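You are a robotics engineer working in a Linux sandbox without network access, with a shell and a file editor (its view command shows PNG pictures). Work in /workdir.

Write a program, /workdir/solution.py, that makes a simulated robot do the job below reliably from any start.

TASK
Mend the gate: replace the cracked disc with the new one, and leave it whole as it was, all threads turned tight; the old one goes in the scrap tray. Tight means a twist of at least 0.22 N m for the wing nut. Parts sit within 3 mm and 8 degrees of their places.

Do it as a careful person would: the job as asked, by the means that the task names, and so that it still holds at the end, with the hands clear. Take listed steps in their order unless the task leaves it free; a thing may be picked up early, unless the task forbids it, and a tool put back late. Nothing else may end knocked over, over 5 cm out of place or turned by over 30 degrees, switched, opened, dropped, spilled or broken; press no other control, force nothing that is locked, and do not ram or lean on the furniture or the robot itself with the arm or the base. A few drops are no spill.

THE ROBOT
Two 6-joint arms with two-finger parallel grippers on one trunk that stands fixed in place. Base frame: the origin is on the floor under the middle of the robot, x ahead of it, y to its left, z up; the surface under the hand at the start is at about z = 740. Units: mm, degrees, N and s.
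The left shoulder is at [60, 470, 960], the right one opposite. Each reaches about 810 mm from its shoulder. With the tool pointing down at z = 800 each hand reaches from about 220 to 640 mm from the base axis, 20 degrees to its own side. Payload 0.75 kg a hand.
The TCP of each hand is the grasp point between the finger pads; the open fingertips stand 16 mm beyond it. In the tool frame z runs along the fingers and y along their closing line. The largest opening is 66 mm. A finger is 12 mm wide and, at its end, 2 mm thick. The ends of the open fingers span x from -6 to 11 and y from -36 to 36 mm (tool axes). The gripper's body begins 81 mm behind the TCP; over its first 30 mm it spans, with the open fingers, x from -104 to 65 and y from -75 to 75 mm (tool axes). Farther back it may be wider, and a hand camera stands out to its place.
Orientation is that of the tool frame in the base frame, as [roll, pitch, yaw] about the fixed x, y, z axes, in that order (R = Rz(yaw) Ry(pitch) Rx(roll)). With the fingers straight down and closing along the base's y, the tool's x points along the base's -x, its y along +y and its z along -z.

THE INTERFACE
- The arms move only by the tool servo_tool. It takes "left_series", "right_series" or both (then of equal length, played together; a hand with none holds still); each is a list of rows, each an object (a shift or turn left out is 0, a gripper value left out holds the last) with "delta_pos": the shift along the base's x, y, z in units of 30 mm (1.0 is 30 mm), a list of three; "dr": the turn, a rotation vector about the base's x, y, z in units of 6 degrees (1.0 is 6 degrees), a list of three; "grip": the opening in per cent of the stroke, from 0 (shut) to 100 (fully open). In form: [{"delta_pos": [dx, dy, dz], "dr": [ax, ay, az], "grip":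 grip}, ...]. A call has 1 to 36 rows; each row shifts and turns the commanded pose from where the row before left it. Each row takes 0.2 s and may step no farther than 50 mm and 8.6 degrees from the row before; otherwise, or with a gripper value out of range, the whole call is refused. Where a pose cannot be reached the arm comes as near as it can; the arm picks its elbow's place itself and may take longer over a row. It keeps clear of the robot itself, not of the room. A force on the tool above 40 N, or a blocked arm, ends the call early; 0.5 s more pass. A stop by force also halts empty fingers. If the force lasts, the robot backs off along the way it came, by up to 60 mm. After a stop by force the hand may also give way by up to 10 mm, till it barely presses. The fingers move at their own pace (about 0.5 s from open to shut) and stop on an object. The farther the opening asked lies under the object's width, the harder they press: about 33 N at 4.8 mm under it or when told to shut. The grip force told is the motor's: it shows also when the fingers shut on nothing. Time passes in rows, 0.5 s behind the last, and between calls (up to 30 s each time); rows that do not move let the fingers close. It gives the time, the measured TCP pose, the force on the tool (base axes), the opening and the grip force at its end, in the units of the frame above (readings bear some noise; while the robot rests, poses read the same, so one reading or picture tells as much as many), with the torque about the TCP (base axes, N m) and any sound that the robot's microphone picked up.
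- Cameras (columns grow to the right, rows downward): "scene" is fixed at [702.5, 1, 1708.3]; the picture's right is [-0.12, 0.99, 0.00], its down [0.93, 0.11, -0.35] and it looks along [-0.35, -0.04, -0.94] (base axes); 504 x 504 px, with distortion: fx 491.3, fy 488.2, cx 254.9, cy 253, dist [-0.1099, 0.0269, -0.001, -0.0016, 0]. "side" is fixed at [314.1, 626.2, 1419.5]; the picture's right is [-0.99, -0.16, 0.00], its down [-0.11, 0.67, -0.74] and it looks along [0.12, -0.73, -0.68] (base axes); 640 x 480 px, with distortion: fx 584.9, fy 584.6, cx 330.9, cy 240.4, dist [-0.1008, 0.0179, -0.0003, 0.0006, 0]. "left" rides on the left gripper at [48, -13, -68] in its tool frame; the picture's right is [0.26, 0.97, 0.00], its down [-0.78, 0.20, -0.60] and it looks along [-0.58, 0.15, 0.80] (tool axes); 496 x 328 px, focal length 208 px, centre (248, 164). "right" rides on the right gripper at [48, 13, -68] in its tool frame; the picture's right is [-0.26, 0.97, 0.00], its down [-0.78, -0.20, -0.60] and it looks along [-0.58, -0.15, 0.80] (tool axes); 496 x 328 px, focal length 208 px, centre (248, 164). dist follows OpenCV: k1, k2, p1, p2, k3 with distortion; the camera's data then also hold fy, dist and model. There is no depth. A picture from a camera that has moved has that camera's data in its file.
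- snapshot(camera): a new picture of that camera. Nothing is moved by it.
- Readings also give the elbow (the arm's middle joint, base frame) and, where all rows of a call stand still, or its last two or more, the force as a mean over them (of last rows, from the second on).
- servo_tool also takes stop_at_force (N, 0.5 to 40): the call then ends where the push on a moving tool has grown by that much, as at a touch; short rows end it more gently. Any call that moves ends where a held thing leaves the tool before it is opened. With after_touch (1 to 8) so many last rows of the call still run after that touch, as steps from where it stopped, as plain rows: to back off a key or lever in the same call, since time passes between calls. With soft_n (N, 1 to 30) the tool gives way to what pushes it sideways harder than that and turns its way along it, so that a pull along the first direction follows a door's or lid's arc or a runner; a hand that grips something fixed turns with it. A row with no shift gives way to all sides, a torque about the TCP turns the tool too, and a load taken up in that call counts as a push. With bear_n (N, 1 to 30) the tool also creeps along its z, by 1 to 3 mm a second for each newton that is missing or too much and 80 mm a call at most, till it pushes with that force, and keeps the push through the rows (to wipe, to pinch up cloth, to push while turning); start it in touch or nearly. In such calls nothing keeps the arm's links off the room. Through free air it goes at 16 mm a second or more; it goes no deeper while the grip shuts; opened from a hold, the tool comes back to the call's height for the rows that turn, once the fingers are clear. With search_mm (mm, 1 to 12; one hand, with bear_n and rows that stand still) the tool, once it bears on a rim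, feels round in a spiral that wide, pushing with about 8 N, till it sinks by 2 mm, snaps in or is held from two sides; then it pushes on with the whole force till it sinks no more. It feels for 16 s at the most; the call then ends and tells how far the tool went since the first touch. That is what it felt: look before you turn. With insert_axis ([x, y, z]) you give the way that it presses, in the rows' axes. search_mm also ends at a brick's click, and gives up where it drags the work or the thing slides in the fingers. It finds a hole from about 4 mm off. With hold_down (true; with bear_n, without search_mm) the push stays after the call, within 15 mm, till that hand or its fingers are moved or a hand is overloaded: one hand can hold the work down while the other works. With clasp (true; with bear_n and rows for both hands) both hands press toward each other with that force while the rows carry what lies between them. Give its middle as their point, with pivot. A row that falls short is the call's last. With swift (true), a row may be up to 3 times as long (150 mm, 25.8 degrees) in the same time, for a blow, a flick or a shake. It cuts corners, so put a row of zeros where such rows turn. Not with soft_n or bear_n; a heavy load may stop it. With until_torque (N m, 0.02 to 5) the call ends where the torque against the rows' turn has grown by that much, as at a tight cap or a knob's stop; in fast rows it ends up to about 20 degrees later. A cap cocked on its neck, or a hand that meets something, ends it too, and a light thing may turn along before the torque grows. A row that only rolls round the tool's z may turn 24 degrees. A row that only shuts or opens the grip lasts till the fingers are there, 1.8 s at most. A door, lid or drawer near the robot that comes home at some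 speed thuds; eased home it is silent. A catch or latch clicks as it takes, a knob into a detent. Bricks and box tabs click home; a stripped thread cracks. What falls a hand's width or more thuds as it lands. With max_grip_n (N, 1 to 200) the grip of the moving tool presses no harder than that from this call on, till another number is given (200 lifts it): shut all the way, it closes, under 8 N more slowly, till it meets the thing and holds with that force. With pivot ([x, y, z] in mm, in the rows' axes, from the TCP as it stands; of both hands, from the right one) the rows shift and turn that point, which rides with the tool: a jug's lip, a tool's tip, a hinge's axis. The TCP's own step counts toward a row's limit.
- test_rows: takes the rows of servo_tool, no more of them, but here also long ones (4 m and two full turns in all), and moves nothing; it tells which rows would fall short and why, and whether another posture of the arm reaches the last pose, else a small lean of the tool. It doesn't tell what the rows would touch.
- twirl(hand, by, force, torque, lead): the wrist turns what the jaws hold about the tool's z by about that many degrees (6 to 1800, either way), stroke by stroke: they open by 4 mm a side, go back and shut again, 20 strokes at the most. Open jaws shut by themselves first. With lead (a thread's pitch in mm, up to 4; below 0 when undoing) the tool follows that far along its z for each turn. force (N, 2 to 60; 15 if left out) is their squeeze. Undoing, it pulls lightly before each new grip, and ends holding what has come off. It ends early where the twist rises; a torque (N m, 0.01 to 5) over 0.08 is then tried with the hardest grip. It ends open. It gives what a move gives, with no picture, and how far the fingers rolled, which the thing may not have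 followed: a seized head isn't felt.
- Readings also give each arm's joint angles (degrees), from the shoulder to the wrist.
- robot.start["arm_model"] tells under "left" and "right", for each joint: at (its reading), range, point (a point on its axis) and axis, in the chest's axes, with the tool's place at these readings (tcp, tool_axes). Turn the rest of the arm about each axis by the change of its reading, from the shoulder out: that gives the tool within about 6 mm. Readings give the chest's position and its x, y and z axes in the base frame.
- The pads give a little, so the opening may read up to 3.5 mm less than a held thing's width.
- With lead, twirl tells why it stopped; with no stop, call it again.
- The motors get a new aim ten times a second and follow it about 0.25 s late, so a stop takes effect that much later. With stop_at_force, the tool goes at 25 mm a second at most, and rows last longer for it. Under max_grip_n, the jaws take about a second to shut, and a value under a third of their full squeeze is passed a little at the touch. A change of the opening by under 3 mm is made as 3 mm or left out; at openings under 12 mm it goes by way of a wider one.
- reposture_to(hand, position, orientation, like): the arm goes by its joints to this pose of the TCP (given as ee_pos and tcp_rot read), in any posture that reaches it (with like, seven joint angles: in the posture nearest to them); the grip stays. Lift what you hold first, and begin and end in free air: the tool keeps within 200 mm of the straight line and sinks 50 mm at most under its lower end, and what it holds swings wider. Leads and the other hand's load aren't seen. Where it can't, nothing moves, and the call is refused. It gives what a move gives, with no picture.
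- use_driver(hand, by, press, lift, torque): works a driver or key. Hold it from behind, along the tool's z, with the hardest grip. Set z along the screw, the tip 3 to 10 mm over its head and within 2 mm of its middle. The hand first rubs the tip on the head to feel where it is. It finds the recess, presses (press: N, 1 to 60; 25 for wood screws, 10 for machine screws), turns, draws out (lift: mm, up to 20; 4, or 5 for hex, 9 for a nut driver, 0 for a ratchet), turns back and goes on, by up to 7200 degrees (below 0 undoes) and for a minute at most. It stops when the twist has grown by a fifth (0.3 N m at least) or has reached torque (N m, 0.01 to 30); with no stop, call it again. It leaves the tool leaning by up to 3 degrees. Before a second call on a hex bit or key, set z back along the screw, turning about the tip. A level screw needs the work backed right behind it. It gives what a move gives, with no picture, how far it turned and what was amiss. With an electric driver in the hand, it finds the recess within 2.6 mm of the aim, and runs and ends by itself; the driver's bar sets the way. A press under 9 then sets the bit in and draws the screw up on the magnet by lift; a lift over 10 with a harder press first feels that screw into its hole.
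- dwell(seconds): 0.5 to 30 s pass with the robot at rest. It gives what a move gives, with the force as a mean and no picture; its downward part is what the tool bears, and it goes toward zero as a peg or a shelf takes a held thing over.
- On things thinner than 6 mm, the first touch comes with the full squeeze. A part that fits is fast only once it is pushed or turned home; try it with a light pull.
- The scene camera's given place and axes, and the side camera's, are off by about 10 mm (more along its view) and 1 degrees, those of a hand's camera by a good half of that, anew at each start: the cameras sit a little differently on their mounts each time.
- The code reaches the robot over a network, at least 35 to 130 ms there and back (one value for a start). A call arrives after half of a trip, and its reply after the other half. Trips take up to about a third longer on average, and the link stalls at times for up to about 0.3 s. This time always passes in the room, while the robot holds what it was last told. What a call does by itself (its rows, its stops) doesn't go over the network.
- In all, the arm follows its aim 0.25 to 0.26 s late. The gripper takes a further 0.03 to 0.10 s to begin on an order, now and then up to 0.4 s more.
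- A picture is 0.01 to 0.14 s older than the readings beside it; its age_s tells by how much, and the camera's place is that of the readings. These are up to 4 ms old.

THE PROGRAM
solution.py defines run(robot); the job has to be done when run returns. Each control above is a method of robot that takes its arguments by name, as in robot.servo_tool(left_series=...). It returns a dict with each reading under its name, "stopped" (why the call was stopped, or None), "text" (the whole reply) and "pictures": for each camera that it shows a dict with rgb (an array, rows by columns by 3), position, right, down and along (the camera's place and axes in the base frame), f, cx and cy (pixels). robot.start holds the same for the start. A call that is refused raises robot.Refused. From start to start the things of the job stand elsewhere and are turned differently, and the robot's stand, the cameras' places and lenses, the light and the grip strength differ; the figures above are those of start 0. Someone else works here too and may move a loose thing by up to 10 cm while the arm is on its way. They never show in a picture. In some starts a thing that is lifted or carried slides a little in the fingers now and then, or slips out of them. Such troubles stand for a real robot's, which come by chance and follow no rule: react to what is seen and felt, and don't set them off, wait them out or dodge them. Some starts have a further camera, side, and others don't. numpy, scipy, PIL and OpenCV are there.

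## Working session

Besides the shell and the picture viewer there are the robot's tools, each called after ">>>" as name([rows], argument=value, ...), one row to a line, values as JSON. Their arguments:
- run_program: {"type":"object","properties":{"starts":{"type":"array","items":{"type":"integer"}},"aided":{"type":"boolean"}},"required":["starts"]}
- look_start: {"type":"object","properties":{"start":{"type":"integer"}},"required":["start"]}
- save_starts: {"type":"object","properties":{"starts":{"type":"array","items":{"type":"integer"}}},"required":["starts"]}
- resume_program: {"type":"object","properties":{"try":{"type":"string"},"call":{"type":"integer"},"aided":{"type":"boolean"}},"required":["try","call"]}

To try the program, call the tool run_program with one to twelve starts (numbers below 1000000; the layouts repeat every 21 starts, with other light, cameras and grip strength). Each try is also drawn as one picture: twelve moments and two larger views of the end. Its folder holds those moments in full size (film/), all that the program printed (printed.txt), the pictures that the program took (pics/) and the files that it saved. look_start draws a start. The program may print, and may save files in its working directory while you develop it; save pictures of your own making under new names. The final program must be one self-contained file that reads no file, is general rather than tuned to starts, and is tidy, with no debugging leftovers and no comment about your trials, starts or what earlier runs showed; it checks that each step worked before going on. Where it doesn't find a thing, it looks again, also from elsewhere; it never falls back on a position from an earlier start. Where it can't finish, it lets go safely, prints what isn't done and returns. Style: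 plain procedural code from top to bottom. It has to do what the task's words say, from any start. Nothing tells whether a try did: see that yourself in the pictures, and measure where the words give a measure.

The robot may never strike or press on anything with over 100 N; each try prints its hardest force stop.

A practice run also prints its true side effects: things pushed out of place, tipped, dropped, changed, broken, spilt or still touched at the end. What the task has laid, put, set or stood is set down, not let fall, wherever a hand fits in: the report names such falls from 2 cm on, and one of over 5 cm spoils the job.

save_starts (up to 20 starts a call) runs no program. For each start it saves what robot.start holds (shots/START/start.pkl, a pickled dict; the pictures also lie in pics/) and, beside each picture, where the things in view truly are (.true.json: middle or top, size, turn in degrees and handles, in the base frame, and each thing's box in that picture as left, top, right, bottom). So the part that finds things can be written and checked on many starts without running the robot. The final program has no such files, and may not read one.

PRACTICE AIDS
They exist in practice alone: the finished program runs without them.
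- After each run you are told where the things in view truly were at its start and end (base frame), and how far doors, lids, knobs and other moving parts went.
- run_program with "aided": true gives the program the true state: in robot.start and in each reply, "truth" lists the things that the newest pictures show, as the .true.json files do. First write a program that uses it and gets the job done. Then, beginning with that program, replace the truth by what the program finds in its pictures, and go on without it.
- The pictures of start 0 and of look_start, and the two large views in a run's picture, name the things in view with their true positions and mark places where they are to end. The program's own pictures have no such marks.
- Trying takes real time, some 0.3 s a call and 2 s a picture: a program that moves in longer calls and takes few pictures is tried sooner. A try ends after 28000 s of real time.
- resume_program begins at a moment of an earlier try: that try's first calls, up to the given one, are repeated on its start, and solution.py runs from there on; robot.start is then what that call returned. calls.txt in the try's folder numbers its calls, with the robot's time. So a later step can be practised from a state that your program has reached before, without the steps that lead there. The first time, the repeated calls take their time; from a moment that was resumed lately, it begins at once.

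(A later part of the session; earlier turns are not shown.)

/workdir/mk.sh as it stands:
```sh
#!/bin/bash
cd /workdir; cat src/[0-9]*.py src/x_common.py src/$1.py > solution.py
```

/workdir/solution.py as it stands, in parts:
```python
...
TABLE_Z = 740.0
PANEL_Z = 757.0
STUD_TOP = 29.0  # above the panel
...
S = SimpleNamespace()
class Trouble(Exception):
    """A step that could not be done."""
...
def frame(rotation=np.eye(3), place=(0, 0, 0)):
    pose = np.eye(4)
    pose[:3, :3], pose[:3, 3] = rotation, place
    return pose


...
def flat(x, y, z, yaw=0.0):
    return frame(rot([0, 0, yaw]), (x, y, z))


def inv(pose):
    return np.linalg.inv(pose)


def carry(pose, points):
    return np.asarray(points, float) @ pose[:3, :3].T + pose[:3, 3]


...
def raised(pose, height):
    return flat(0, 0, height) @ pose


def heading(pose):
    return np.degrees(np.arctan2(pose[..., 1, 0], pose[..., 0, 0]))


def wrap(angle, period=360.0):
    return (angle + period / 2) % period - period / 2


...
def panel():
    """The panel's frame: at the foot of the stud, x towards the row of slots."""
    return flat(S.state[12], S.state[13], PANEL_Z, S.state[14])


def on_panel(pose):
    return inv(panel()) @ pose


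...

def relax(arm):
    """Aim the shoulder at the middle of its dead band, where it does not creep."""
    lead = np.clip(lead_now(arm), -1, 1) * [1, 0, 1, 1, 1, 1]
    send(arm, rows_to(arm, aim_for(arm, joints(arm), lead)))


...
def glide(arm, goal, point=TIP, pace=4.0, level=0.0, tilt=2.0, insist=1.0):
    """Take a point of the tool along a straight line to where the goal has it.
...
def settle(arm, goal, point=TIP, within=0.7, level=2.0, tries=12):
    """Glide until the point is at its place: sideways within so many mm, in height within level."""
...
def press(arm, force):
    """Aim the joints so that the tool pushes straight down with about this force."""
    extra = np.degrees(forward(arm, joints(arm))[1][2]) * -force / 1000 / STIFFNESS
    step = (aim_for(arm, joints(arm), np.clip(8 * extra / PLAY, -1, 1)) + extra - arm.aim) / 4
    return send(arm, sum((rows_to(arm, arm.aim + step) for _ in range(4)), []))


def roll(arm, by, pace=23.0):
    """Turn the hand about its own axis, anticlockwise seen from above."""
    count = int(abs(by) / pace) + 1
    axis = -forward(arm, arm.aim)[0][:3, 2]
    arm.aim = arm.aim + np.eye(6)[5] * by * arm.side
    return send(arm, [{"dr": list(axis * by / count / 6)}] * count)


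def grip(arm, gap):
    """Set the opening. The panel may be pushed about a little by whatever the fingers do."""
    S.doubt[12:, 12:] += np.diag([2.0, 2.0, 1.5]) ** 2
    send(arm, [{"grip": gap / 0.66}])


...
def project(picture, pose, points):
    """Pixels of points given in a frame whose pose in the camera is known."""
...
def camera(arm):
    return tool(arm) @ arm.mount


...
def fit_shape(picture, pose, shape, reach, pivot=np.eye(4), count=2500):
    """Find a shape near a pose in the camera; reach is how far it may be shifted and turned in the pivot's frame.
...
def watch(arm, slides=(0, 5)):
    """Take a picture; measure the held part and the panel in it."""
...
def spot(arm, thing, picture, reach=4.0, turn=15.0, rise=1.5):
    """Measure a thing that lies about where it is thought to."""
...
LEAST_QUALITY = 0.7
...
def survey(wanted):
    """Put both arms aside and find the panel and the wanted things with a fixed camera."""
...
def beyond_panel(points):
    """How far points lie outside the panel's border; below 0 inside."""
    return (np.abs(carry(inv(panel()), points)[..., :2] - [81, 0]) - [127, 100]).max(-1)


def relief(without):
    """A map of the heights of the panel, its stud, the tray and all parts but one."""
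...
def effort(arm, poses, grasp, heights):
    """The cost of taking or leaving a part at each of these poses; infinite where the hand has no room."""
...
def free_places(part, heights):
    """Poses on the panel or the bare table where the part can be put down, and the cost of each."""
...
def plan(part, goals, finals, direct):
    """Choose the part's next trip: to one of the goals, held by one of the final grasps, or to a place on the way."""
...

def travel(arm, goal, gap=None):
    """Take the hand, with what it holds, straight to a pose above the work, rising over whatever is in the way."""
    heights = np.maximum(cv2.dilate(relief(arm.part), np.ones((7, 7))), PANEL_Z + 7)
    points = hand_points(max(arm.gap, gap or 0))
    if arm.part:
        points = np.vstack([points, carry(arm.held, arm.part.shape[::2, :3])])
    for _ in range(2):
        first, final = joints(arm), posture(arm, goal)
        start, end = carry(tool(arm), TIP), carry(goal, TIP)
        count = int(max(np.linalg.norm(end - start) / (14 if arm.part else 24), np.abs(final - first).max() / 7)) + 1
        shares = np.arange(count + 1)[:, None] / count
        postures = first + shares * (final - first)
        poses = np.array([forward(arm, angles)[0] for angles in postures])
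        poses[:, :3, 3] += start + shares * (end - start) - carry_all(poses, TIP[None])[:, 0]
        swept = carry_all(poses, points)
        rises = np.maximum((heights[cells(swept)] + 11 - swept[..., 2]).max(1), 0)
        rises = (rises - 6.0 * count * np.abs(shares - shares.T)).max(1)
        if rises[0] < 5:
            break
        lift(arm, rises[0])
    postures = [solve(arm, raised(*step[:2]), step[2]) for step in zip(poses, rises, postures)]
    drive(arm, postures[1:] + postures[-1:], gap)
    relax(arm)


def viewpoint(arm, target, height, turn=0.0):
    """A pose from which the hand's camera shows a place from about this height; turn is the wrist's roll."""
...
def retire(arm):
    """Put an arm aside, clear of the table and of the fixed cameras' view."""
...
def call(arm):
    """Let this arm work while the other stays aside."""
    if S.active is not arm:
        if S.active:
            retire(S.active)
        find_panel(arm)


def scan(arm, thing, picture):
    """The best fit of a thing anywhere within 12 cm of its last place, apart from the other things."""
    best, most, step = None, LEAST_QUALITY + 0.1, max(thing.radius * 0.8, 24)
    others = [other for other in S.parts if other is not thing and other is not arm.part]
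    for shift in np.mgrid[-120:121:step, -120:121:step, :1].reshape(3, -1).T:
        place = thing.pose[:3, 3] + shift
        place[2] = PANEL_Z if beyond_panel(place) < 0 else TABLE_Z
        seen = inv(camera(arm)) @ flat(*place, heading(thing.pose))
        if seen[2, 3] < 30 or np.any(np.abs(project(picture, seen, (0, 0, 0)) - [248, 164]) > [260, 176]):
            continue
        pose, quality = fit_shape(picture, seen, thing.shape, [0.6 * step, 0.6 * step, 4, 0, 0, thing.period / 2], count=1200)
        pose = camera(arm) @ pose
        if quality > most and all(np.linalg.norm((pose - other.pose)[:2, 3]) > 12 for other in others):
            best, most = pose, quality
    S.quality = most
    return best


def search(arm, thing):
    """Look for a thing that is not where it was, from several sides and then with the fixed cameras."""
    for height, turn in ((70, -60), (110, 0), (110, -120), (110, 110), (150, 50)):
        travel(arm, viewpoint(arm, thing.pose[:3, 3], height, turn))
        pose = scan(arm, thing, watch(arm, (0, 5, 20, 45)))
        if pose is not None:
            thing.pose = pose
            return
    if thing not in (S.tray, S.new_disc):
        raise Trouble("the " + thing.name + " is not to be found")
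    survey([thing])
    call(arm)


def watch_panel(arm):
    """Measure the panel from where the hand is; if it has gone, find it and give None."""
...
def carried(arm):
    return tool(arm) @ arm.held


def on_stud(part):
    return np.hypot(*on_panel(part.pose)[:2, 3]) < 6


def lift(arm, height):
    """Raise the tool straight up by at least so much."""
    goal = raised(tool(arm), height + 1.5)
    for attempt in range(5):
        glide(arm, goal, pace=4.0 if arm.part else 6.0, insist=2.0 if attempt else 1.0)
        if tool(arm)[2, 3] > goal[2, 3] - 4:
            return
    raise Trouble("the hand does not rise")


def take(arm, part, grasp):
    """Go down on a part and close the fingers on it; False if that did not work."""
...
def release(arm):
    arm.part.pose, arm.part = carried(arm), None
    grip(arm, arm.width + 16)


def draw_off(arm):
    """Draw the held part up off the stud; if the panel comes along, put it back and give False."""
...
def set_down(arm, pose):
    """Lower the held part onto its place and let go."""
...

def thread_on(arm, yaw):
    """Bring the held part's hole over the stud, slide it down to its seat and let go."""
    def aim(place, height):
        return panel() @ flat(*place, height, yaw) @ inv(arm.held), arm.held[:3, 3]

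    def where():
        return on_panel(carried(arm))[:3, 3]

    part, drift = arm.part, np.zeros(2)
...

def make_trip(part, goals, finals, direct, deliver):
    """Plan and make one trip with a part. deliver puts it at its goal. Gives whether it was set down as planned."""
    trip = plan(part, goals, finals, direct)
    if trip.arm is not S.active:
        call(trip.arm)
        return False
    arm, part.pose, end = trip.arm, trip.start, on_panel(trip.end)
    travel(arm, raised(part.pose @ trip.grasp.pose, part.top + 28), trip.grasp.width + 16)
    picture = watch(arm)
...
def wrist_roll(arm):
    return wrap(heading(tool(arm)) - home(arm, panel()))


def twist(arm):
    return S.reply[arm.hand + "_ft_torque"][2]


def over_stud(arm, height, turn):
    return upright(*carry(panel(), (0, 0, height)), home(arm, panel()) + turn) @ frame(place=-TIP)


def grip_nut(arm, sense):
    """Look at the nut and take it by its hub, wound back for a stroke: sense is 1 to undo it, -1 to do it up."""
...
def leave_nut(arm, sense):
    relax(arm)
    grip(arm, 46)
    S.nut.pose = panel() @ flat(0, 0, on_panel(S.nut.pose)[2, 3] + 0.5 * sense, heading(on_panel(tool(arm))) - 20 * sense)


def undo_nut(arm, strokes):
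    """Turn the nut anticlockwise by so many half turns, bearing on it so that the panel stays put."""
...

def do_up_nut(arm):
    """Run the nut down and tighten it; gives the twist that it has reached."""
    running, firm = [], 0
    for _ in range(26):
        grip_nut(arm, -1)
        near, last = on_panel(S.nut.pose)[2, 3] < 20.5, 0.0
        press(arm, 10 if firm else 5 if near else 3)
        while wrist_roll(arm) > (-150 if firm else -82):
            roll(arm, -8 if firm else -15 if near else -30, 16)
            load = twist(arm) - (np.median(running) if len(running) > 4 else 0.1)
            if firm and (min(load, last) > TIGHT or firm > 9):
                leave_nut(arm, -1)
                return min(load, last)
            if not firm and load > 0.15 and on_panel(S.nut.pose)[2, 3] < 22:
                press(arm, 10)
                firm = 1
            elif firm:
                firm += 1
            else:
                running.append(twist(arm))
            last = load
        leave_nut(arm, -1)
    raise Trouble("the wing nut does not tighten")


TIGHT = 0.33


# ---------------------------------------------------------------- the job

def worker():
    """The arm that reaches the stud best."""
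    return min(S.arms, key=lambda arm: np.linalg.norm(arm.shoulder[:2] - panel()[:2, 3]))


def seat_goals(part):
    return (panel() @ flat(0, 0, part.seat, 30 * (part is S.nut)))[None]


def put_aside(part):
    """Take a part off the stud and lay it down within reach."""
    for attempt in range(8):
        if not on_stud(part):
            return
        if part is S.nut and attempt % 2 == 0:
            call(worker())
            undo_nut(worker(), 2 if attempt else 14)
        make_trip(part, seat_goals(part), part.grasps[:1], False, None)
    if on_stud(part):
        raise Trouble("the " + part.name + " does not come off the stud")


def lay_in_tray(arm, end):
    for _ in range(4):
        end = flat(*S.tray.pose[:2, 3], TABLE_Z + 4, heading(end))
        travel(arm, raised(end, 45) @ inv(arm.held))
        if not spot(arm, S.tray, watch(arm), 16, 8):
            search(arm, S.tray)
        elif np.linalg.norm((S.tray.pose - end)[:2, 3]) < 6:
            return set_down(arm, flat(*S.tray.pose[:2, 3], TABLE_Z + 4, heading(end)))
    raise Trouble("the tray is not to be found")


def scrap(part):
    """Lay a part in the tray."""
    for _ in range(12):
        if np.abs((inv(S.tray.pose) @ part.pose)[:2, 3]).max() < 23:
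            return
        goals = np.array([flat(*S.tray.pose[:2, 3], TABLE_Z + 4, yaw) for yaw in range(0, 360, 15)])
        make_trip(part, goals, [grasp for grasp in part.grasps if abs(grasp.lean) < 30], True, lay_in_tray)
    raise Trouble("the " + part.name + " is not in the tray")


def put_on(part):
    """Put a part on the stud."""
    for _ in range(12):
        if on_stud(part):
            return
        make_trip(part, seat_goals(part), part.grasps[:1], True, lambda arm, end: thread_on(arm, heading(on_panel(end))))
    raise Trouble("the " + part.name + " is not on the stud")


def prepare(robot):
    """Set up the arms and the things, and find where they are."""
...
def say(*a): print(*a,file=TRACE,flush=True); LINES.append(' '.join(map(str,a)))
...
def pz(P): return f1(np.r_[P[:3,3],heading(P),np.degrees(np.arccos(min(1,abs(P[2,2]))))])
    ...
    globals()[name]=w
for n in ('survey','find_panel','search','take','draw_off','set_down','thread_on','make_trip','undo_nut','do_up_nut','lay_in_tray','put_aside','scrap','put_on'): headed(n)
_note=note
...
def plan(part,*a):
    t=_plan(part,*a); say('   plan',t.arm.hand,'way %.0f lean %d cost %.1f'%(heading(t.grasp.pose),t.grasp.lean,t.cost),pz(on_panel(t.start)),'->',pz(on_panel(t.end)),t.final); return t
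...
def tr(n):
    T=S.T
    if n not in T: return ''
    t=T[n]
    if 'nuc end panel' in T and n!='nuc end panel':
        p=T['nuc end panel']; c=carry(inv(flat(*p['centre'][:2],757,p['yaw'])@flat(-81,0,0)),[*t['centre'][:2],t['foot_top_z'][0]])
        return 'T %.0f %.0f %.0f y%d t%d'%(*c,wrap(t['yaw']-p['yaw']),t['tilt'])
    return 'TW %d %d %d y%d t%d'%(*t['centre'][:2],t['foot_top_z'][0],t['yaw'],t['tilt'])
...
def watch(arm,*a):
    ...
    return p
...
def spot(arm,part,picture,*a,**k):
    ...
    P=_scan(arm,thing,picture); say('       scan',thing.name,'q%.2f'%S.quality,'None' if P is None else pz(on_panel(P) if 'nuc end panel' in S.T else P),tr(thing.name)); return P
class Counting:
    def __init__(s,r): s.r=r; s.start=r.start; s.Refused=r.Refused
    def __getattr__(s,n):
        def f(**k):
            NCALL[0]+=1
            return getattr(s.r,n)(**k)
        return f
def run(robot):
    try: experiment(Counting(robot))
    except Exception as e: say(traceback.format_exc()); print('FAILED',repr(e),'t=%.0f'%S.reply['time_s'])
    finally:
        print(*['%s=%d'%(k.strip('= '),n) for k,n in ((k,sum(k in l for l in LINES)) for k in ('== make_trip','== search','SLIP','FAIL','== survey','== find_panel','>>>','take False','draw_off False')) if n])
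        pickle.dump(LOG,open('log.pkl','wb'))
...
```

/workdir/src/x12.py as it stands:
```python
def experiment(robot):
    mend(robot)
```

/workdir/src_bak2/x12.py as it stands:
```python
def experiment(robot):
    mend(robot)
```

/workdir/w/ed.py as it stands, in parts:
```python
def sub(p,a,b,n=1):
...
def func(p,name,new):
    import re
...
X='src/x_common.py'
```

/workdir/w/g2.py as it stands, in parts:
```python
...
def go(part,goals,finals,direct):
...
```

```bash
cd /workdir/w; python - <<'E'
from ed import *
sub(L,'''def travel(''','''def choose(arm, poses, costs):
    """The one of these poses at which the held part is easiest to leave, or None."""
    grasp = SimpleNamespace(pose=inv(arm.held), width=arm.width)
    swing = np.abs(wrap(heading(poses) - heading(carried(arm)))) / 300
    costs = costs + swing + effort(arm, poses, grasp, relief(arm.part))
    return poses[costs.argmin()] if np.isfinite(costs).any() else None


def travel(''')
func(T,'scan','''
def scan(arm, thing, picture):
    """The best fit of a thing on the stud or within 12 cm of its last place, apart from the other things."""
    best, most, step = None, LEAST_QUALITY + 0.1, max(thing.radius * 0.8, 24)
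    others = [other for other in S.parts if other is not thing and other is not arm.part]
    guesses = [(carry(panel(), (0, 0, thing.seat)), [2, 2, 8])]
    for shift in np.mgrid[-120:121:step, -120:121:step, :1].reshape(3, -1).T:
        place = thing.pose[:3, 3] + shift
        guesses.append(((*place[:2], PANEL_Z if beyond_panel(place) < 0 else TABLE_Z), [0.6 * step, 0.6 * step, 4]))
    for place, reach in guesses:
        seen = inv(camera(arm)) @ flat(*place, heading(thing.pose))
        if seen[2, 3] < 30 or np.any(np.abs(project(picture, seen, (0, 0, 0)) - [248, 164]) > [260, 176]):
            continue
        pose, quality = fit_shape(picture, seen, thing.shape, reach + [0, 0, thing.period / 2], count=1200)
        pose = camera(arm) @ pose
        if quality > most and all(np.linalg.norm((pose - other.pose)[:3, 3]) > min(12, abs(thing.seat - other.seat) / 2 + 12 * (not on_stud(other))) for other in others):
            best, most = pose, quality
    S.quality = most
    return best
''')
sub(T,'''        if quality > most and all(np.linalg.norm((pose - other.pose)[:3, 3]) > min(12, abs(thing.seat - other.seat) / 2 + 12 * (not on_stud(other))) for other in others):
''','''        if quality > most and all(np.linalg.norm((pose - other.pose)[:2, 3]) > 12 for other in others):
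''')
sub(T,'''    others = [other for other in S.parts if other is not thing and other is not arm.part]
''','''    others = [other for other in S.parts if other is not thing and not on_stud(other)]
''')
sub(T,"if thing not in (S.tray, S.new_disc):","if thing is not S.new_disc:")
sub(T,'''def lift(''','''def seated(part):
    """Whether a part sits on the stud at its height, and the disc with its gate over the entrance."""
    pose = on_panel(part.pose)
    return on_stud(part) and abs(pose[2, 3] - part.seat) < 3.5 and (part.period < 360 or abs(heading(pose)) < 5)


def lift(''')
func(T,'thread_on','''
def put_down(arm, pose):
    """Carry the held part to a free place and set it down there."""
    pose = on_panel(pose)
    travel(arm, raised(panel() @ pose, 20) @ inv(arm.held))
    watch(arm)
    set_down(arm, panel() @ pose)


def park(arm):
    """Set the held part down wherever that is easiest."""
    places, costs = free_places(arm.part, relief(arm.part))
    place = choose(arm, places, costs + np.linalg.norm(places[:, :3, 3] - carried(arm)[:3, 3], axis=1) / 100)
    if place is None:
        raise Trouble("there is no place for the " + arm.part.name)
    put_down(arm, place)


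def tray_goals():
    return np.array([flat(*S.tray.pose[:2, 3], TABLE_Z + 4, yaw) for yaw in range(0, 360, 15)])


def lay_in_tray(arm, end):
    """Set the held part down in the tray; if that is gone or out of reach, somewhere else for the time being."""
    for turn in (-90, 0, 90, -45, 45):
        travel(arm, raised(end, 45) @ inv(arm.held))
        found = spot_tray(arm, watch(arm))
        if found and np.linalg.norm((S.tray.pose - end)[:2, 3]) < 9:
            set_down(arm, flat(*S.tray.pose[:2, 3], TABLE_Z + 4, heading(end)))
            return
        if not found:
            travel(arm, viewpoint(arm, S.tray.pose[:3, 3], 110, turn))
            found = spot_tray(arm, watch(arm))
        end = choose(arm, tray_goals(), 0)
        if end is None:
            break
    park(arm)
    if not found:
        survey([S.tray])


def hole(arm):
    """Where the foot of the held part's hole is, in the panel's frame."""
    return on_panel(carried(arm))[:3, 3]


def hole_to(arm, place, height, yaw):
    """The tool's pose that puts the held part's hole there, and that hole in the tool's frame."""
    return panel() @ flat(*place, height, yaw) @ inv(arm.held), arm.held[:3, 3]


def line_up(arm, place, yaw):
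    """Hold the part just above the stud's top, its hole at this place; False if it does not get there."""
    for attempt in range(7):
        if hole(arm)[2] > STUD_TOP + 25 or np.hypot(*hole(arm)[:2]) > 10:
            travel(arm, hole_to(arm, (0, 0), STUD_TOP + 12, yaw)[0])
        else:
            settle(arm, *hole_to(arm, place, STUD_TOP + 4.5, yaw), within=0.5, level=1.6)
        if watch_panel(arm) and np.linalg.norm(hole(arm)[:2] - place) < 0.8 + 0.1 * attempt and hole(arm)[2] < STUD_TOP + 7.5:
            return True
    return False


def thread_on(arm, end):
    """Bring the held part's hole over the stud, slide it down to its seat and let go."""
    part, yaw, drift = arm.part, heading(on_panel(end)), np.zeros(2)
    for _ in range(8):
        if not line_up(arm, -drift, yaw):
            continue
        start = hole(arm)[:2]
        glide(arm, *hole_to(arm, start, STUD_TOP - 4, yaw), pace=2.5, tilt=4.0)
        watch(arm)
        drift = np.clip(0.4 * drift + 0.6 * (hole(arm)[:2] - start), -2.5, 2.5)
        for push in range(4):
            if hole(arm)[2] > STUD_TOP - 2:
                glide(arm, *hole_to(arm, -0.3 * hole(arm)[:2], STUD_TOP - 4 - push, yaw), pace=1.5, tilt=4.0,
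                      insist=1.0 + push / 3)
                watch(arm)
        if hole(arm)[2] <= STUD_TOP - 2 and np.hypot(*hole(arm)[:2]) < 3:
            break
        lift(arm, max(STUD_TOP + 4 - hole(arm)[2], 3))
    else:
        park(arm)
        return
    for _ in range(7):
        if hole(arm)[2] < part.seat + 1.5:
            break
        glide(arm, *hole_to(arm, (0, 0), max(hole(arm)[2] - 10, part.seat - 1.5), yaw), pace=3.0, insist=1.5)
        watch(arm)
    release(arm)
    part.pose = panel() @ flat(0, 0, part.seat, heading(on_panel(part.pose)))
''')
func(T,'make_trip','''
def make_trip(part, goals, finals, deliver=None):
    """Plan one trip with a part and make it, as far as that works. deliver puts the part at one of its goals."""
    trip = plan(part, goals, finals, deliver is not None)
    if trip.arm is not S.active:
        call(trip.arm)
        return
    arm, part.pose, end = trip.arm, trip.start, on_panel(trip.end)
    travel(arm, raised(part.pose @ trip.grasp.pose, part.top + 28), trip.grasp.width + 16)
    picture = watch(arm)
    expected = part.pose
    if not spot(arm, part, picture, 14, 20):
        search(arm, part)
        return
    if np.linalg.norm((part.pose - expected)[:2, 3]) > 8 or not take(arm, part, trip.grasp):
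        return
    try:
        if on_stud(part) and not draw_off(arm):
            return
        (deliver if trip.final else put_down)(arm, panel() @ end)
    except Slipped:
        part.pose, arm.part = carried(arm), None
        lift(arm, 25)
        grip(arm, 30)
        search(arm, part)
        return
    if S.active is arm:
        lift(arm, part.top + 6)
        if not spot(arm, part, watch(arm), 6, 20, 2.5):
            search(arm, part)
''')
sub(T,"    relax(arm)\n    grip(arm, 46)\n","    relax(arm, 46)\n    grip(arm, 46)\n")
func(T,'do_up_nut','''
def do_up_nut(arm):
    """Run the nut down and turn it on until the twist is well over what is asked."""
    running, firm = [], 0
    for _ in range(26):
        grip_nut(arm, -1)
        near, last = on_panel(S.nut.pose)[2, 3] < 20.5, 0.0
        press(arm, 10 if firm else 5 if near else 3)
        while wrist_roll(arm) > (-150 if firm else -82) and firm < 14:
            roll(arm, -8 if firm else -15 if near else -30, 16)
            load = twist(arm) - (np.median(running) if len(running) > 4 else 0.1)
            S.loads = getattr(S, 'loads', []) + [round(load, 2)]
            if firm and min(load, last) > TIGHT:
                leave_nut(arm, -1)
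                return
            if firm:
                firm += 1
            elif load > 0.15 and on_panel(S.nut.pose)[2, 3] < 22:
                press(arm, 10)
                firm = 1
            else:
                running.append(twist(arm))
            last = load
        leave_nut(arm, -1)
        if firm >= 14:
            break
    raise Trouble("the wing nut does not tighten")


def gate_is_whole(arm):
    """Look whether the nut is down and the disc is still in its place."""
    for turn in (-90, -45, -130, 0):
        travel(arm, over_stud(arm, 56, turn), 46)
        picture = watch_panel(arm)
        if picture and spot(arm, S.nut, picture, 2, 90, 5) and spot(arm, S.new_disc, picture, 2, 30):
            if seated(S.new_disc) and on_panel(S.nut.pose)[2, 3] < 21.5:
                return True
    return False
''')
func(J,'lay_in_tray','')
func(J,'put_aside','''
def put_aside(part):
    """Take a part off the stud and lay it down within reach."""
    for attempt in range(8):
        if not on_stud(part):
            return
        if part is S.nut and attempt % 2 == 0:
            call(worker())
            undo_nut(worker(), 2 if attempt else 14)
        make_trip(part, seat_goals(part), part.grasps[:1])
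    raise Trouble("the " + part.name + " does not come off the stud")
''')
func(J,'scrap','''
def scrap(part):
    """Lay a part in the tray."""
    for _ in range(14):
        if np.abs((inv(S.tray.pose) @ part.pose)[:2, 3]).max() < 23:
            return
        make_trip(part, tray_goals(), [grasp for grasp in part.grasps if abs(grasp.lean) < 30], lay_in_tray)
    raise Trouble("the " + part.name + " does not get into the tray")
''')
func(J,'put_on','''
def put_on(part):
    """Put a part on the stud."""
    for _ in range(14):
        if seated(part):
            return
        make_trip(part, seat_goals(part), part.grasps[:1], thread_on)
    raise Trouble("the " + part.name + " does not get onto the stud")
''')
func(J,'mend','''
def mend(todo):
    """Do the steps, striking each off the list; a gate that is not right at the end is taken apart once more."""
    for _ in range(2):
        put_aside(S.nut)
        put_aside(S.spacer)
        scrap(S.old_disc)
        todo.discard("the cracked disc is not in the tray")
        put_on(S.new_disc)
        todo.discard("the new disc is not fitted")
        put_on(S.spacer)
        put_on(S.nut)
        call(worker())
        do_up_nut(S.active)
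        if gate_is_whole(S.active):
            todo.clear()
            return
    raise Trouble("the parts do not sit as they should")


def withdraw(arm):
    """Set down whatever the hand still holds and put the arm aside."""
    try:
        if arm.part:
            park(arm)
    except (Trouble, Slipped):
        arm.part = None
    if arm.gap < 20:
        grip(arm, 34)
    retire(arm)


def run(robot):
    todo = {"the cracked disc is not in the tray", "the new disc is not fitted", "the gate is not closed and tight"}
    try:
        prepare(robot)
        mend(todo)
    except (Trouble, robot.Refused) as trouble:
        print("Stopped:", trouble)
    for arm in S.arms:
        withdraw(arm)
    print("Not done: " + "; ".join(sorted(todo)) if todo else "The gate is mended.")
''')
sub(X,"'lay_in_tray','put_aside'","'lay_in_tray','park','line_up','gate_is_whole','put_aside'")
sub(X,'''class Counting''','''_spot_tray=spot_tray
def spot_tray(arm,picture):
    ok=_spot_tray(arm,picture); say('       spot tray q%.2f'%S.quality,'' if ok else 'FAIL',pz(S.tray.pose),tr('scrap tray')); return ok
_mend=mend
def mend(todo):
    try: _mend(todo)
    except Trouble: say(traceback.format_exc()); raise
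_run=run
class Counting''')
sub(X,"try: experiment(Counting(robot))","try: _run(Counting(robot))")
sub(X,"'draw_off False')) if n])","'draw_off False','== line_up','== park')) if n],getattr(S,'loads',[])[-5:])")
E
cd ..; echo "" > src/x12.py; ./mk.sh x12; python -c "import ast;ast.parse(open('solution.py').read())"; cat w/g2.py | head -40
```

```text
from pv import *
from vis import start,truth
def setup(s):
    d=start(s); T=truth(s); c=T['cracked disc']
    S.active=None; S.arms=[make_arm(h,d) for h in HANDS]; S.state=np.r_[np.zeros(12),c['centre'][:2],c['yaw']]
    S.nut = make_thing("wing nut", nut_shape(), 180, (0, 0, 2), 14, 25)
    S.spacer = make_thing("spacer", spacer_shape(), 0, (0, 0, 5), 18, 3)
    S.old_disc, S.new_disc = (make_thing(name, disc_shape(), 360, (28, 0, 6), 11) for name in ("cracked disc", "new disc"))
    S.tray = make_thing("scrap tray", tray_shape(), 90)
    S.old_disc.pose, S.spacer.pose, S.nut.pose = (raised(panel(), height) for height in (0, 3, 25))
    for t in (S.new_disc,S.tray): t.pose=flat(*T[t.name]['centre'][:2],740,T[t.name]['yaw'])
    S.parts = [S.nut, S.spacer, S.old_disc, S.new_disc]
    for part in S.parts:
        part.grasps = [make_grasp(part, way, lean) for way in ((180, 0, 90, 270) if part.period == 360 else (180,)) for lean in (0, 12, -12, 24, -24, 34, -34, 43, -43)]
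    S.skew=np.eye(4); S.bare=np.where((MAP[...,0]>380)&(MAP[...,0]<580)&(np.abs(MAP[...,1])<250),100,0)
def go(part,goals,finals,direct):
    out=''
    for k in range(3):
        try: t=plan(part,goals(),finals,direct)
        except Trouble as e: return out+' TROUBLE'
        S.active=t.arm
        ang=[posture(t.arm,p@t.grasp.pose) for p in (t.start,t.end)]
        out+=' %s w%.0f l%d c%.1f r%.0f>%.0f'%(t.arm.hand[0],heading(t.grasp.pose)%360,t.grasp.lean,t.cost,ang[0][5],ang[1][5])
        part.pose=t.end
        if t.final: break
        out+='@%d,%d,%d'%tuple(on_panel(t.end)[:3,3])
        if not direct: break
    return out
if __name__=='__main__':
  for s in range(21):
    setup(s); t0=time.time(); S.active=worker(); o=[]
    for p in (S.nut,S.spacer): o.append(go(p,lambda:seat_goals(p),p.grasps[:1],False))
    p=S.old_disc; o.append(go(p,lambda:np.array([flat(*S.tray.pose[:2, 3], TABLE_Z + 4, yaw) for yaw in range(0, 360, 15)]),[g for g in p.grasps if abs(g.lean)<30],True))
    for p in (S.new_disc,S.spacer,S.nut): o.append(go(p,lambda:seat_goals(p),p.grasps[:1],True))
    print(s,' |'.join(o),'%.1fs'%(time.time()-t0))
```

>>> run_program(starts=[3,17,4,6,7,8,10,11], aided=true)

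```text
start 3: the program ran to its end; ended at 375 s after 310 calls; force stops 0; side effects: none; picture: runs/023_start3/film.png
truly, at the start (base frame, mm): nuc end panel middle [441.0, -35.0, 763.0], turned -78.0 degrees; new disc middle [525.0, 226.0, 749.0], turned -111.0 degrees; spacer middle [424.0, 45.0, 768.0], turned -78.0 degrees; wing nut middle [424.0, 45.0, 786.0], turned -78.0 degrees; cracked disc middle [424.0, 45.0, 766.0], turned -78.0 degrees; scrap top [425.0, -295.0, 744.0], turned -90.0 degrees; scrap tray middle [425.0, -295.0, 755.0], turned -90.0 degrees
truly, at the end (base frame, mm): nuc end panel middle [448.0, -48.0, 763.0], turned -79.0 degrees; new disc middle [525.0, 226.0, 749.0], turned -111.0 degrees; spacer middle [359.0, 38.0, 765.0], turned -81.0 degrees; wing nut middle [426.0, 128.0, 750.0], turned -48.0 degrees; cracked disc middle [425.0, -299.0, 753.0], turned -61.0 degrees; scrap top [425.0, -295.0, 744.0], turned -90.0 degrees; honey section middle [320.0, -665.0, 794.0], turned -88.0 degrees; honey section middle [408.0, -669.0, 794.0], turned -91.0 degrees; honey section middle [496.0, -665.0, 794.0], turned -89.0 degrees; scrap tray middle [425.0, -295.0, 755.0], turned -90.0 degrees; honey section middle [584.0, -669.0, 794.0], turned -92.0 degrees
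Stopped: no arm can take the new disc where it has to go
Not done: the gate is not closed and tight; the new disc is not fitted
make_trip=6 survey=1 find_panel=3 []

start 17: the program ran to its end; ended at 807 s after 701 calls; force stops 0; side effects: none; picture: runs/023_start17/film.png
truly, at the start (base frame, mm): nuc end panel middle [429.0, -39.0, 763.0], turned -70.0 degrees; new disc middle [671.0, 187.0, 749.0], turned -59.0 degrees; spacer middle [401.0, 37.0, 768.0], turned -70.0 degrees; wing nut middle [401.0, 37.0, 786.0], turned -70.0 degrees; cracked disc middle [401.0, 37.0, 766.0], turned -70.0 degrees; scrap top [425.0, -295.0, 744.0], turned -90.0 degrees; scrap tray middle [425.0, -295.0, 755.0], turned -90.0 degrees
truly, at the end (base frame, mm): nuc end panel middle [461.0, -45.0, 763.0], turned -76.0 degrees; new disc middle [441.0, 33.0, 766.0], turned -76.0 degrees; spacer middle [441.0, 33.0, 768.0], turned -100.0 degrees; wing nut middle [441.0, 33.0, 786.0], turned 104.0 degrees; cracked disc middle [428.0, -294.0, 753.0], turned -61.0 degrees; scrap top [425.0, -295.0, 744.0], turned -90.0 degrees; honey section middle [320.0, -665.0, 794.0], turned -88.0 degrees; honey section middle [408.0, -669.0, 794.0], turned -91.0 degrees; honey section middle [496.0, -665.0, 794.0], turned -89.0 degrees; scrap tray middle [425.0, -295.0, 755.0], turned -90.0 degrees; honey section middle [584.0, -669.0, 794.0], turned -92.0 degrees
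The gate is mended.
make_trip=11 survey=1 find_panel=5 line_up=3 [np.float64(0.12), np.float64(0.22), np.float64(0.23), np.float64(0.39), np.float64(0.44)]

start 4: the program ran to its end; ended at 762 s after 646 calls; force stops 1, the hardest at 40 N; side effects: none; picture: runs/023_start4/film.png
truly, at the start (base frame, mm): nuc end panel middle [425.0, -13.0, 763.0], turned -93.0 degrees; new disc middle [599.0, 155.0, 749.0], turned 89.0 degrees; spacer middle [429.0, 68.0, 768.0], turned -93.0 degrees; wing nut middle [429.0, 68.0, 786.0], turned -93.0 degrees; cracked disc middle [429.0, 68.0, 766.0], turned -93.0 degrees; scrap top [475.0, -245.0, 744.0], turned -90.0 degrees; scrap tray middle [475.0, -245.0, 755.0], turned -90.0 degrees
truly, at the end (base frame, mm): nuc end panel middle [430.0, -20.0, 763.0], turned -93.0 degrees; new disc middle [434.0, 61.0, 766.0], turned -93.0 degrees; spacer middle [435.0, 61.0, 768.0], turned -101.0 degrees; wing nut middle [434.0, 61.0, 786.0], turned -96.0 degrees; cracked disc middle [476.0, -243.0, 753.0], turned -75.0 degrees; scrap top [475.0, -245.0, 744.0], turned -90.0 degrees; honey section middle [370.0, -615.0, 794.0], turned -88.0 degrees; honey section middle [458.0, -619.0, 794.0], turned -91.0 degrees; honey section middle [546.0, -615.0, 794.0], turned -89.0 degrees; scrap tray middle [475.0, -245.0, 755.0], turned -90.0 degrees; honey section middle [634.0, -619.0, 794.0], turned -92.0 degrees
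The gate is mended.
make_trip=9 survey=1 find_panel=3 >>>=508 line_up=3 [np.float64(0.07), np.float64(0.13), np.float64(0.28), np.float64(0.36), np.float64(0.42)]

start 6: the program ran to its end; ended at 779 s after 659 calls; force stops 0; side effects: none; picture: runs/023_start6/film.png
truly, at the start (base frame, mm): nuc end panel middle [462.0, 32.0, 763.0], turned -104.0 degrees; new disc middle [499.0, 268.0, 749.0], turned -44.0 degrees; spacer middle [481.0, 110.0, 768.0], turned -104.0 degrees; wing nut middle [481.0, 110.0, 786.0], turned -104.0 degrees; cracked disc middle [481.0, 110.0, 766.0], turned -104.0 degrees; scrap top [425.0, -295.0, 744.0], turned -90.0 degrees; scrap tray middle [425.0, -295.0, 755.0], turned -90.0 degrees
truly, at the end (base frame, mm): nuc end panel middle [442.0, 52.0, 763.0], turned -101.0 degrees; new disc middle [458.0, 131.0, 766.0], turned -102.0 degrees; spacer middle [457.0, 131.0, 768.0], turned -110.0 degrees; wing nut middle [457.0, 132.0, 786.0], turned -107.0 degrees; cracked disc middle [426.0, -296.0, 753.0], turned -92.0 degrees; scrap top [425.0, -295.0, 744.0], turned -90.0 degrees; honey section middle [320.0, -665.0, 794.0], turned -88.0 degrees; honey section middle [408.0, -669.0, 794.0], turned -91.0 degrees; honey section middle [496.0, -665.0, 794.0], turned -89.0 degrees; scrap tray middle [425.0, -295.0, 755.0], turned -90.0 degrees; honey section middle [584.0, -669.0, 794.0], turned -92.0 degrees
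The gate is mended.
make_trip=9 survey=1 find_panel=3 line_up=3 [np.float64(0.07), np.float64(0.26), np.float64(0.27), np.float64(0.43), np.float64(0.51)]

start 7: the program ran to its end; ended at 973 s after 727 calls; force stops 0; side effects: eg panel on the floor; eg disc on the floor; eg collar on the floor; eg nut on the floor; picture: runs/023_start7/film.png
truly, at the start (base frame, mm): nuc end panel middle [454.0, -112.0, 763.0], turned -89.0 degrees; new disc middle [504.0, 154.0, 749.0], turned 70.0 degrees; spacer middle [454.0, -31.0, 768.0], turned -89.0 degrees; wing nut middle [454.0, -31.0, 786.0], turned -89.0 degrees; cracked disc middle [454.0, -31.0, 766.0], turned -89.0 degrees; scrap top [475.0, -345.0, 744.0], turned -90.0 degrees; scrap tray middle [475.0, -345.0, 755.0], turned -90.0 degrees
truly, at the end (base frame, mm): nuc end panel middle [89.0, -602.0, 19.0], turned -79.0 degrees; new disc middle [73.0, -524.0, 31.0], turned -73.0 degrees; spacer middle [73.0, -524.0, 29.0], turned 138.0 degrees; wing nut middle [73.0, -520.0, 11.0], turned 35.0 degrees; cracked disc middle [481.0, -393.0, 753.0], turned -50.0 degrees; scrap top [483.0, -393.0, 744.0], turned -65.0 degrees; scrap tray middle [483.0, -393.0, 755.0], turned -65.0 degrees; honey section middle [370.0, -715.0, 794.0], turned -88.0 degrees; honey section middle [458.0, -719.0, 794.0], turned -91.0 degrees; honey section middle [546.0, -715.0, 794.0], turned -89.0 degrees; honey section middle [634.0, -719.0, 794.0], turned -92.0 degrees
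Stopped: the fixed cameras do not show the panel
Not done: the gate is not closed and tight
make_trip=10 search=1 FAIL=1 survey=2 find_panel=4 >>>=3 line_up=4 [np.float64(-0.01), np.float64(0.01), np.float64(-0.02), np.float64(-0.01), np.float64(0.01)]

start 8: the program ran to its end; ended at 811 s after 680 calls; force stops 0; side effects: none; picture: runs/023_start8/film.png
truly, at the start (base frame, mm): nuc end panel middle [337.0, -76.0, 763.0], turned -100.0 degrees; new disc middle [535.0, 66.0, 749.0], turned -5.0 degrees; spacer middle [351.0, 3.0, 768.0], turned -100.0 degrees; wing nut middle [351.0, 3.0, 786.0], turned -100.0 degrees; cracked disc middle [351.0, 3.0, 766.0], turned -100.0 degrees; scrap top [375.0, -395.0, 744.0], turned -90.0 degrees; scrap tray middle [375.0, -395.0, 755.0], turned -90.0 degrees
truly, at the end (base frame, mm): nuc end panel middle [338.0, -63.0, 763.0], turned -102.0 degrees; new disc middle [354.0, 16.0, 766.0], turned -103.0 degrees; spacer middle [355.0, 15.0, 768.0], turned -134.0 degrees; wing nut middle [354.0, 16.0, 786.0], turned -112.0 degrees; cracked disc middle [377.0, -391.0, 753.0], turned -90.0 degrees; scrap top [375.0, -395.0, 744.0], turned -90.0 degrees; scrap tray middle [375.0, -395.0, 755.0], turned -90.0 degrees; honey section middle [358.0, -769.0, 794.0], turned -91.0 degrees; honey section middle [270.0, -765.0, 794.0], turned -88.0 degrees; honey section middle [446.0, -765.0, 794.0], turned -89.0 degrees; honey section middle [534.0, -769.0, 794.0], turned -92.0 degrees
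The gate is mended.
make_trip=10 survey=1 find_panel=5 line_up=4 [np.float64(0.21), np.float64(0.26), np.float64(0.31), np.float64(0.45), np.float64(0.57)]

start 10: the program ran to its end; ended at 845 s after 686 calls; force stops 0; side effects: none; picture: runs/023_start10/film.png
truly, at the start (base frame, mm): nuc end panel middle [392.0, -62.0, 763.0], turned -81.0 degrees; new disc middle [429.0, 149.0, 749.0], turned -103.0 degrees; spacer middle [380.0, 18.0, 768.0], turned -81.0 degrees; wing nut middle [380.0, 18.0, 786.0], turned -81.0 degrees; cracked disc middle [380.0, 18.0, 766.0], turned -81.0 degrees; scrap top [375.0, -345.0, 744.0], turned -90.0 degrees; scrap tray middle [375.0, -345.0, 755.0], turned -90.0 degrees; entrance gate leaflet middle [733.0, -7.0, 873.0], turned -99.0 degrees
truly, at the end (base frame, mm): nuc end panel middle [402.0, -37.0, 763.0], turned -84.0 degrees; new disc middle [393.0, 44.0, 766.0], turned -84.0 degrees; spacer middle [394.0, 43.0, 768.0], turned -96.0 degrees; wing nut middle [394.0, 44.0, 786.0], turned 90.0 degrees; cracked disc middle [375.0, -350.0, 753.0], turned -61.0 degrees; scrap top [375.0, -345.0, 744.0], turned -90.0 degrees; scrap tray middle [375.0, -345.0, 755.0], turned -90.0 degrees; honey section middle [358.0, -719.0, 794.0], turned -91.0 degrees; honey section middle [270.0, -715.0, 794.0], turned -88.0 degrees; honey section middle [446.0, -715.0, 794.0], turned -89.0 degrees; honey section middle [534.0, -719.0, 794.0], turned -92.0 degrees
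The gate is mended.
make_trip=9 search=1 FAIL=1 survey=1 find_panel=3 line_up=3 [np.float64(0.17), np.float64(0.21), np.float64(0.29), np.float64(0.35), np.float64(0.48)]

start 11: the program ran to its end; ended at 795 s after 698 calls; force stops 0; side effects: none; picture: runs/023_start11/film.png
truly, at the start (base frame, mm): nuc end panel middle [372.0, -117.0, 763.0], turned -95.0 degrees; new disc middle [571.0, 71.0, 749.0], turned 44.0 degrees; spacer middle [379.0, -37.0, 768.0], turned -95.0 degrees; wing nut middle [379.0, -37.0, 786.0], turned -95.0 degrees; cracked disc middle [379.0, -37.0, 766.0], turned -95.0 degrees; scrap top [425.0, -345.0, 744.0], turned -90.0 degrees; scrap tray middle [425.0, -345.0, 755.0], turned -90.0 degrees; entrance gate leaflet middle [798.0, -190.0, 873.0], turned -82.0 degrees
truly, at the end (base frame, mm): nuc end panel middle [315.0, -162.0, 763.0], turned -80.0 degrees; new disc middle [302.0, -82.0, 766.0], turned -81.0 degrees; spacer middle [301.0, -82.0, 768.0], turned -82.0 degrees; wing nut middle [302.0, -82.0, 786.0], turned -84.0 degrees; cracked disc middle [426.0, -351.0, 753.0], turned -74.0 degrees; scrap top [426.0, -349.0, 744.0], turned -88.0 degrees; scrap tray middle [426.0, -349.0, 755.0], turned -88.0 degrees; honey section middle [320.0, -715.0, 794.0], turned -88.0 degrees; honey section middle [408.0, -719.0, 794.0], turned -91.0 degrees; honey section middle [496.0, -715.0, 794.0], turned -89.0 degrees; honey section middle [584.0, -719.0, 794.0], turned -92.0 degrees
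The gate is mended.
make_trip=10 survey=1 find_panel=3 line_up=3 [np.float64(-0.05), np.float64(0.1), np.float64(0.27), np.float64(0.37), np.float64(0.42)]
```

```bash
cd /workdir; grep -n "^==\|>>>\|FAIL\|scan" runs/023_start7/trace.txt | cut -c1-200 | tail -42; grep "watch" runs/023_start7/trace.txt | awk 'NR%4==0' | cut -c8-90 | tail -32
```

```text
210:== take right spacer 
218:== draw_off right
228:== set_down right
237:== scrap cracked disc
238:== make_trip cracked disc
243:== take right cracked disc 
251:== draw_off right
261:== lay_in_tray right
265:== set_down right
273:== put_on new disc
274:== make_trip new disc
278:== find_panel left
283:== make_trip new disc
287:       spot new disc q0.11 FAIL [-201.7 41.6 -17.0 159.7 0.0] T -246 94 -17 y156 t0
288:== search left new disc
291:       scan new disc q1.95 [-245.1 93.4 -17.4 156.6 0.0] T -246 94 -17 y156 t0
292:== make_trip new disc
297:== take left new disc 
307:== set_down left
315:== make_trip new disc
319:== find_panel right
324:== make_trip new disc
329:== take right new disc 
337:== thread_on right
338:== line_up right
355:== put_on spacer
356:== make_trip spacer
361:== take right spacer 
369:== thread_on right
370:== line_up right
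389:== put_on wing nut
390:== make_trip wing nut
395:== take right wing nut 
403:== thread_on right
404:== line_up right
420:== line_up right
429:== do_up_nut right
623:   >>>  None | heard: thud
624:   >>>  None | right hand out of reach, approached as far as the arm can: row 18 (row 18: joint 2 at its end (1 is at the shoulder); short by 3.0 mm and 0.0 degrees)
625:   >>>  None | right hand out of reach, approached as far as the arm can: row 11 (row 11: the arm would meet the robot's body; short by 28.0 mm and 0.0 degrees)
631:== find_panel right
638:== survey
watch 3 + (0, 148, 149) [456.6 -112.0 -89.9] TW 454 -112 740 y-89 t0
watch 7 + (5, 143, 143) [478.2 -123.6 -94.1] TW 477 -123 740 y-94 t0
watch 11 + (0, 143, 143) [471.8 -124.9 -91.6] TW 469 -124 740 y-91 t0
watch 15 + (0, 143, 143) [469.6 -126.8 -92.5] TW 468 -126 740 y-92 t0
watch 19 + (0, 147, 148) [464.9 -130.6 -92.4] TW 463 -130 740 y-92 t0
watch 23 + (0, 144, 144) [462.4 -132.5 -92.3] TW 461 -132 740 y-91 t0
watch 27 + (0, 102, 102) [463.3 -131.9 -92.6] TW 462 -131 740 y-92 t0 q1.15/1.15 at
watch 31 + (0, 152, 153) [463.3 -132.1 -92.4] TW 462 -131 740 y-92 t0
watch 35 + (0, 97, 98) [463.4 -132.2 -92.3] TW 462 -131 740 y-92 t0 q1.37/1.39 at [
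watch 39 + (0, 59, 60) [464.1 -131.8 -92.1] TW 462 -131 740 y-92 t0 q1.32/1.34 at [
watch 43 + (0, 81, 81) [463.9 -130.9 -92.1] TW 462 -131 740 y-92 t0
watch 47 + (0, 66, 66) [462.6 -132.8 -91.6] TW 461 -132 740 y-91 t0 q1.48/1.54 at [
watch 51 NO (5, 0, 0) [462.3 -132.9 -91.5] TW 461 -132 740 y-91 t0
watch 55 + (0, 148, 155) [461.2 -128.0 -90.9] TW 461 -132 740 y-91 t0
watch 59 + (0, 43, 46) [460.6 -130.8 -91.2] TW 461 -132 740 y-91 t0 q1.14/1.14 at [
watch 63 + (0, 110, 128) [462.1 -133.8 -91.4] TW 461 -132 740 y-91 t0
watch 67 + (0, 70, 70) [461.0 -133.5 -91.3] TW 461 -132 740 y-91 t0 q1.42/1.44 at [
watch 71 + (0, 47, 47) [462.3 -132.0 -91.5] TW 461 -131 740 y-91 t0 q1.38/1.39 at [
watch 75 + (0, 93, 93) [462.6 -131.6 -91.4] TW 461 -131 740 y-91 t0
watch 79 + (0, 106, 108) [463.5 -131.4 -91.3] TW 461 -131 740 y-91 t0 q1.46/1.46 at
watch 83 + (0, 81, 83) [463.9 -130.5 -91.6] TW 462 -130 740 y-92 t0 q1.16/1.16 at [
watch 87 + (0, 63, 63) [463.1 -129.9 -91.6] TW 462 -130 740 y-92 t0
watch 91 + (0, 103, 103) [463.9 -130.5 -91.7] TW 462 -130 740 y-92 t0 q1.16/1.18 at
watch 95 + (0, 103, 104) [464.0 -130.3 -91.8] TW 462 -130 740 y-92 t0 q1.11/1.13 at
watch 99 + (0, 152, 152) [463.7 -130.4 -91.7] TW 461 -130 740 y-92 t0
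watch 103 + (0, 147, 147) [462.8 -131.7 -91.6] TW 461 -131 740 y-91 t0
watch 107 + (0, 146, 146) [464.0 -131.6 -91.5] TW 461 -131 740 y-92 t0
watch 111 + (5, 139, 142) [469.3 -96.5 -90.4] TW 466 -96 740 y-91 t0
watch 115 NO (45, 17, 229) [469.3 -96.5 -90.4] TW 89 -602 -28 y-79 t169
```

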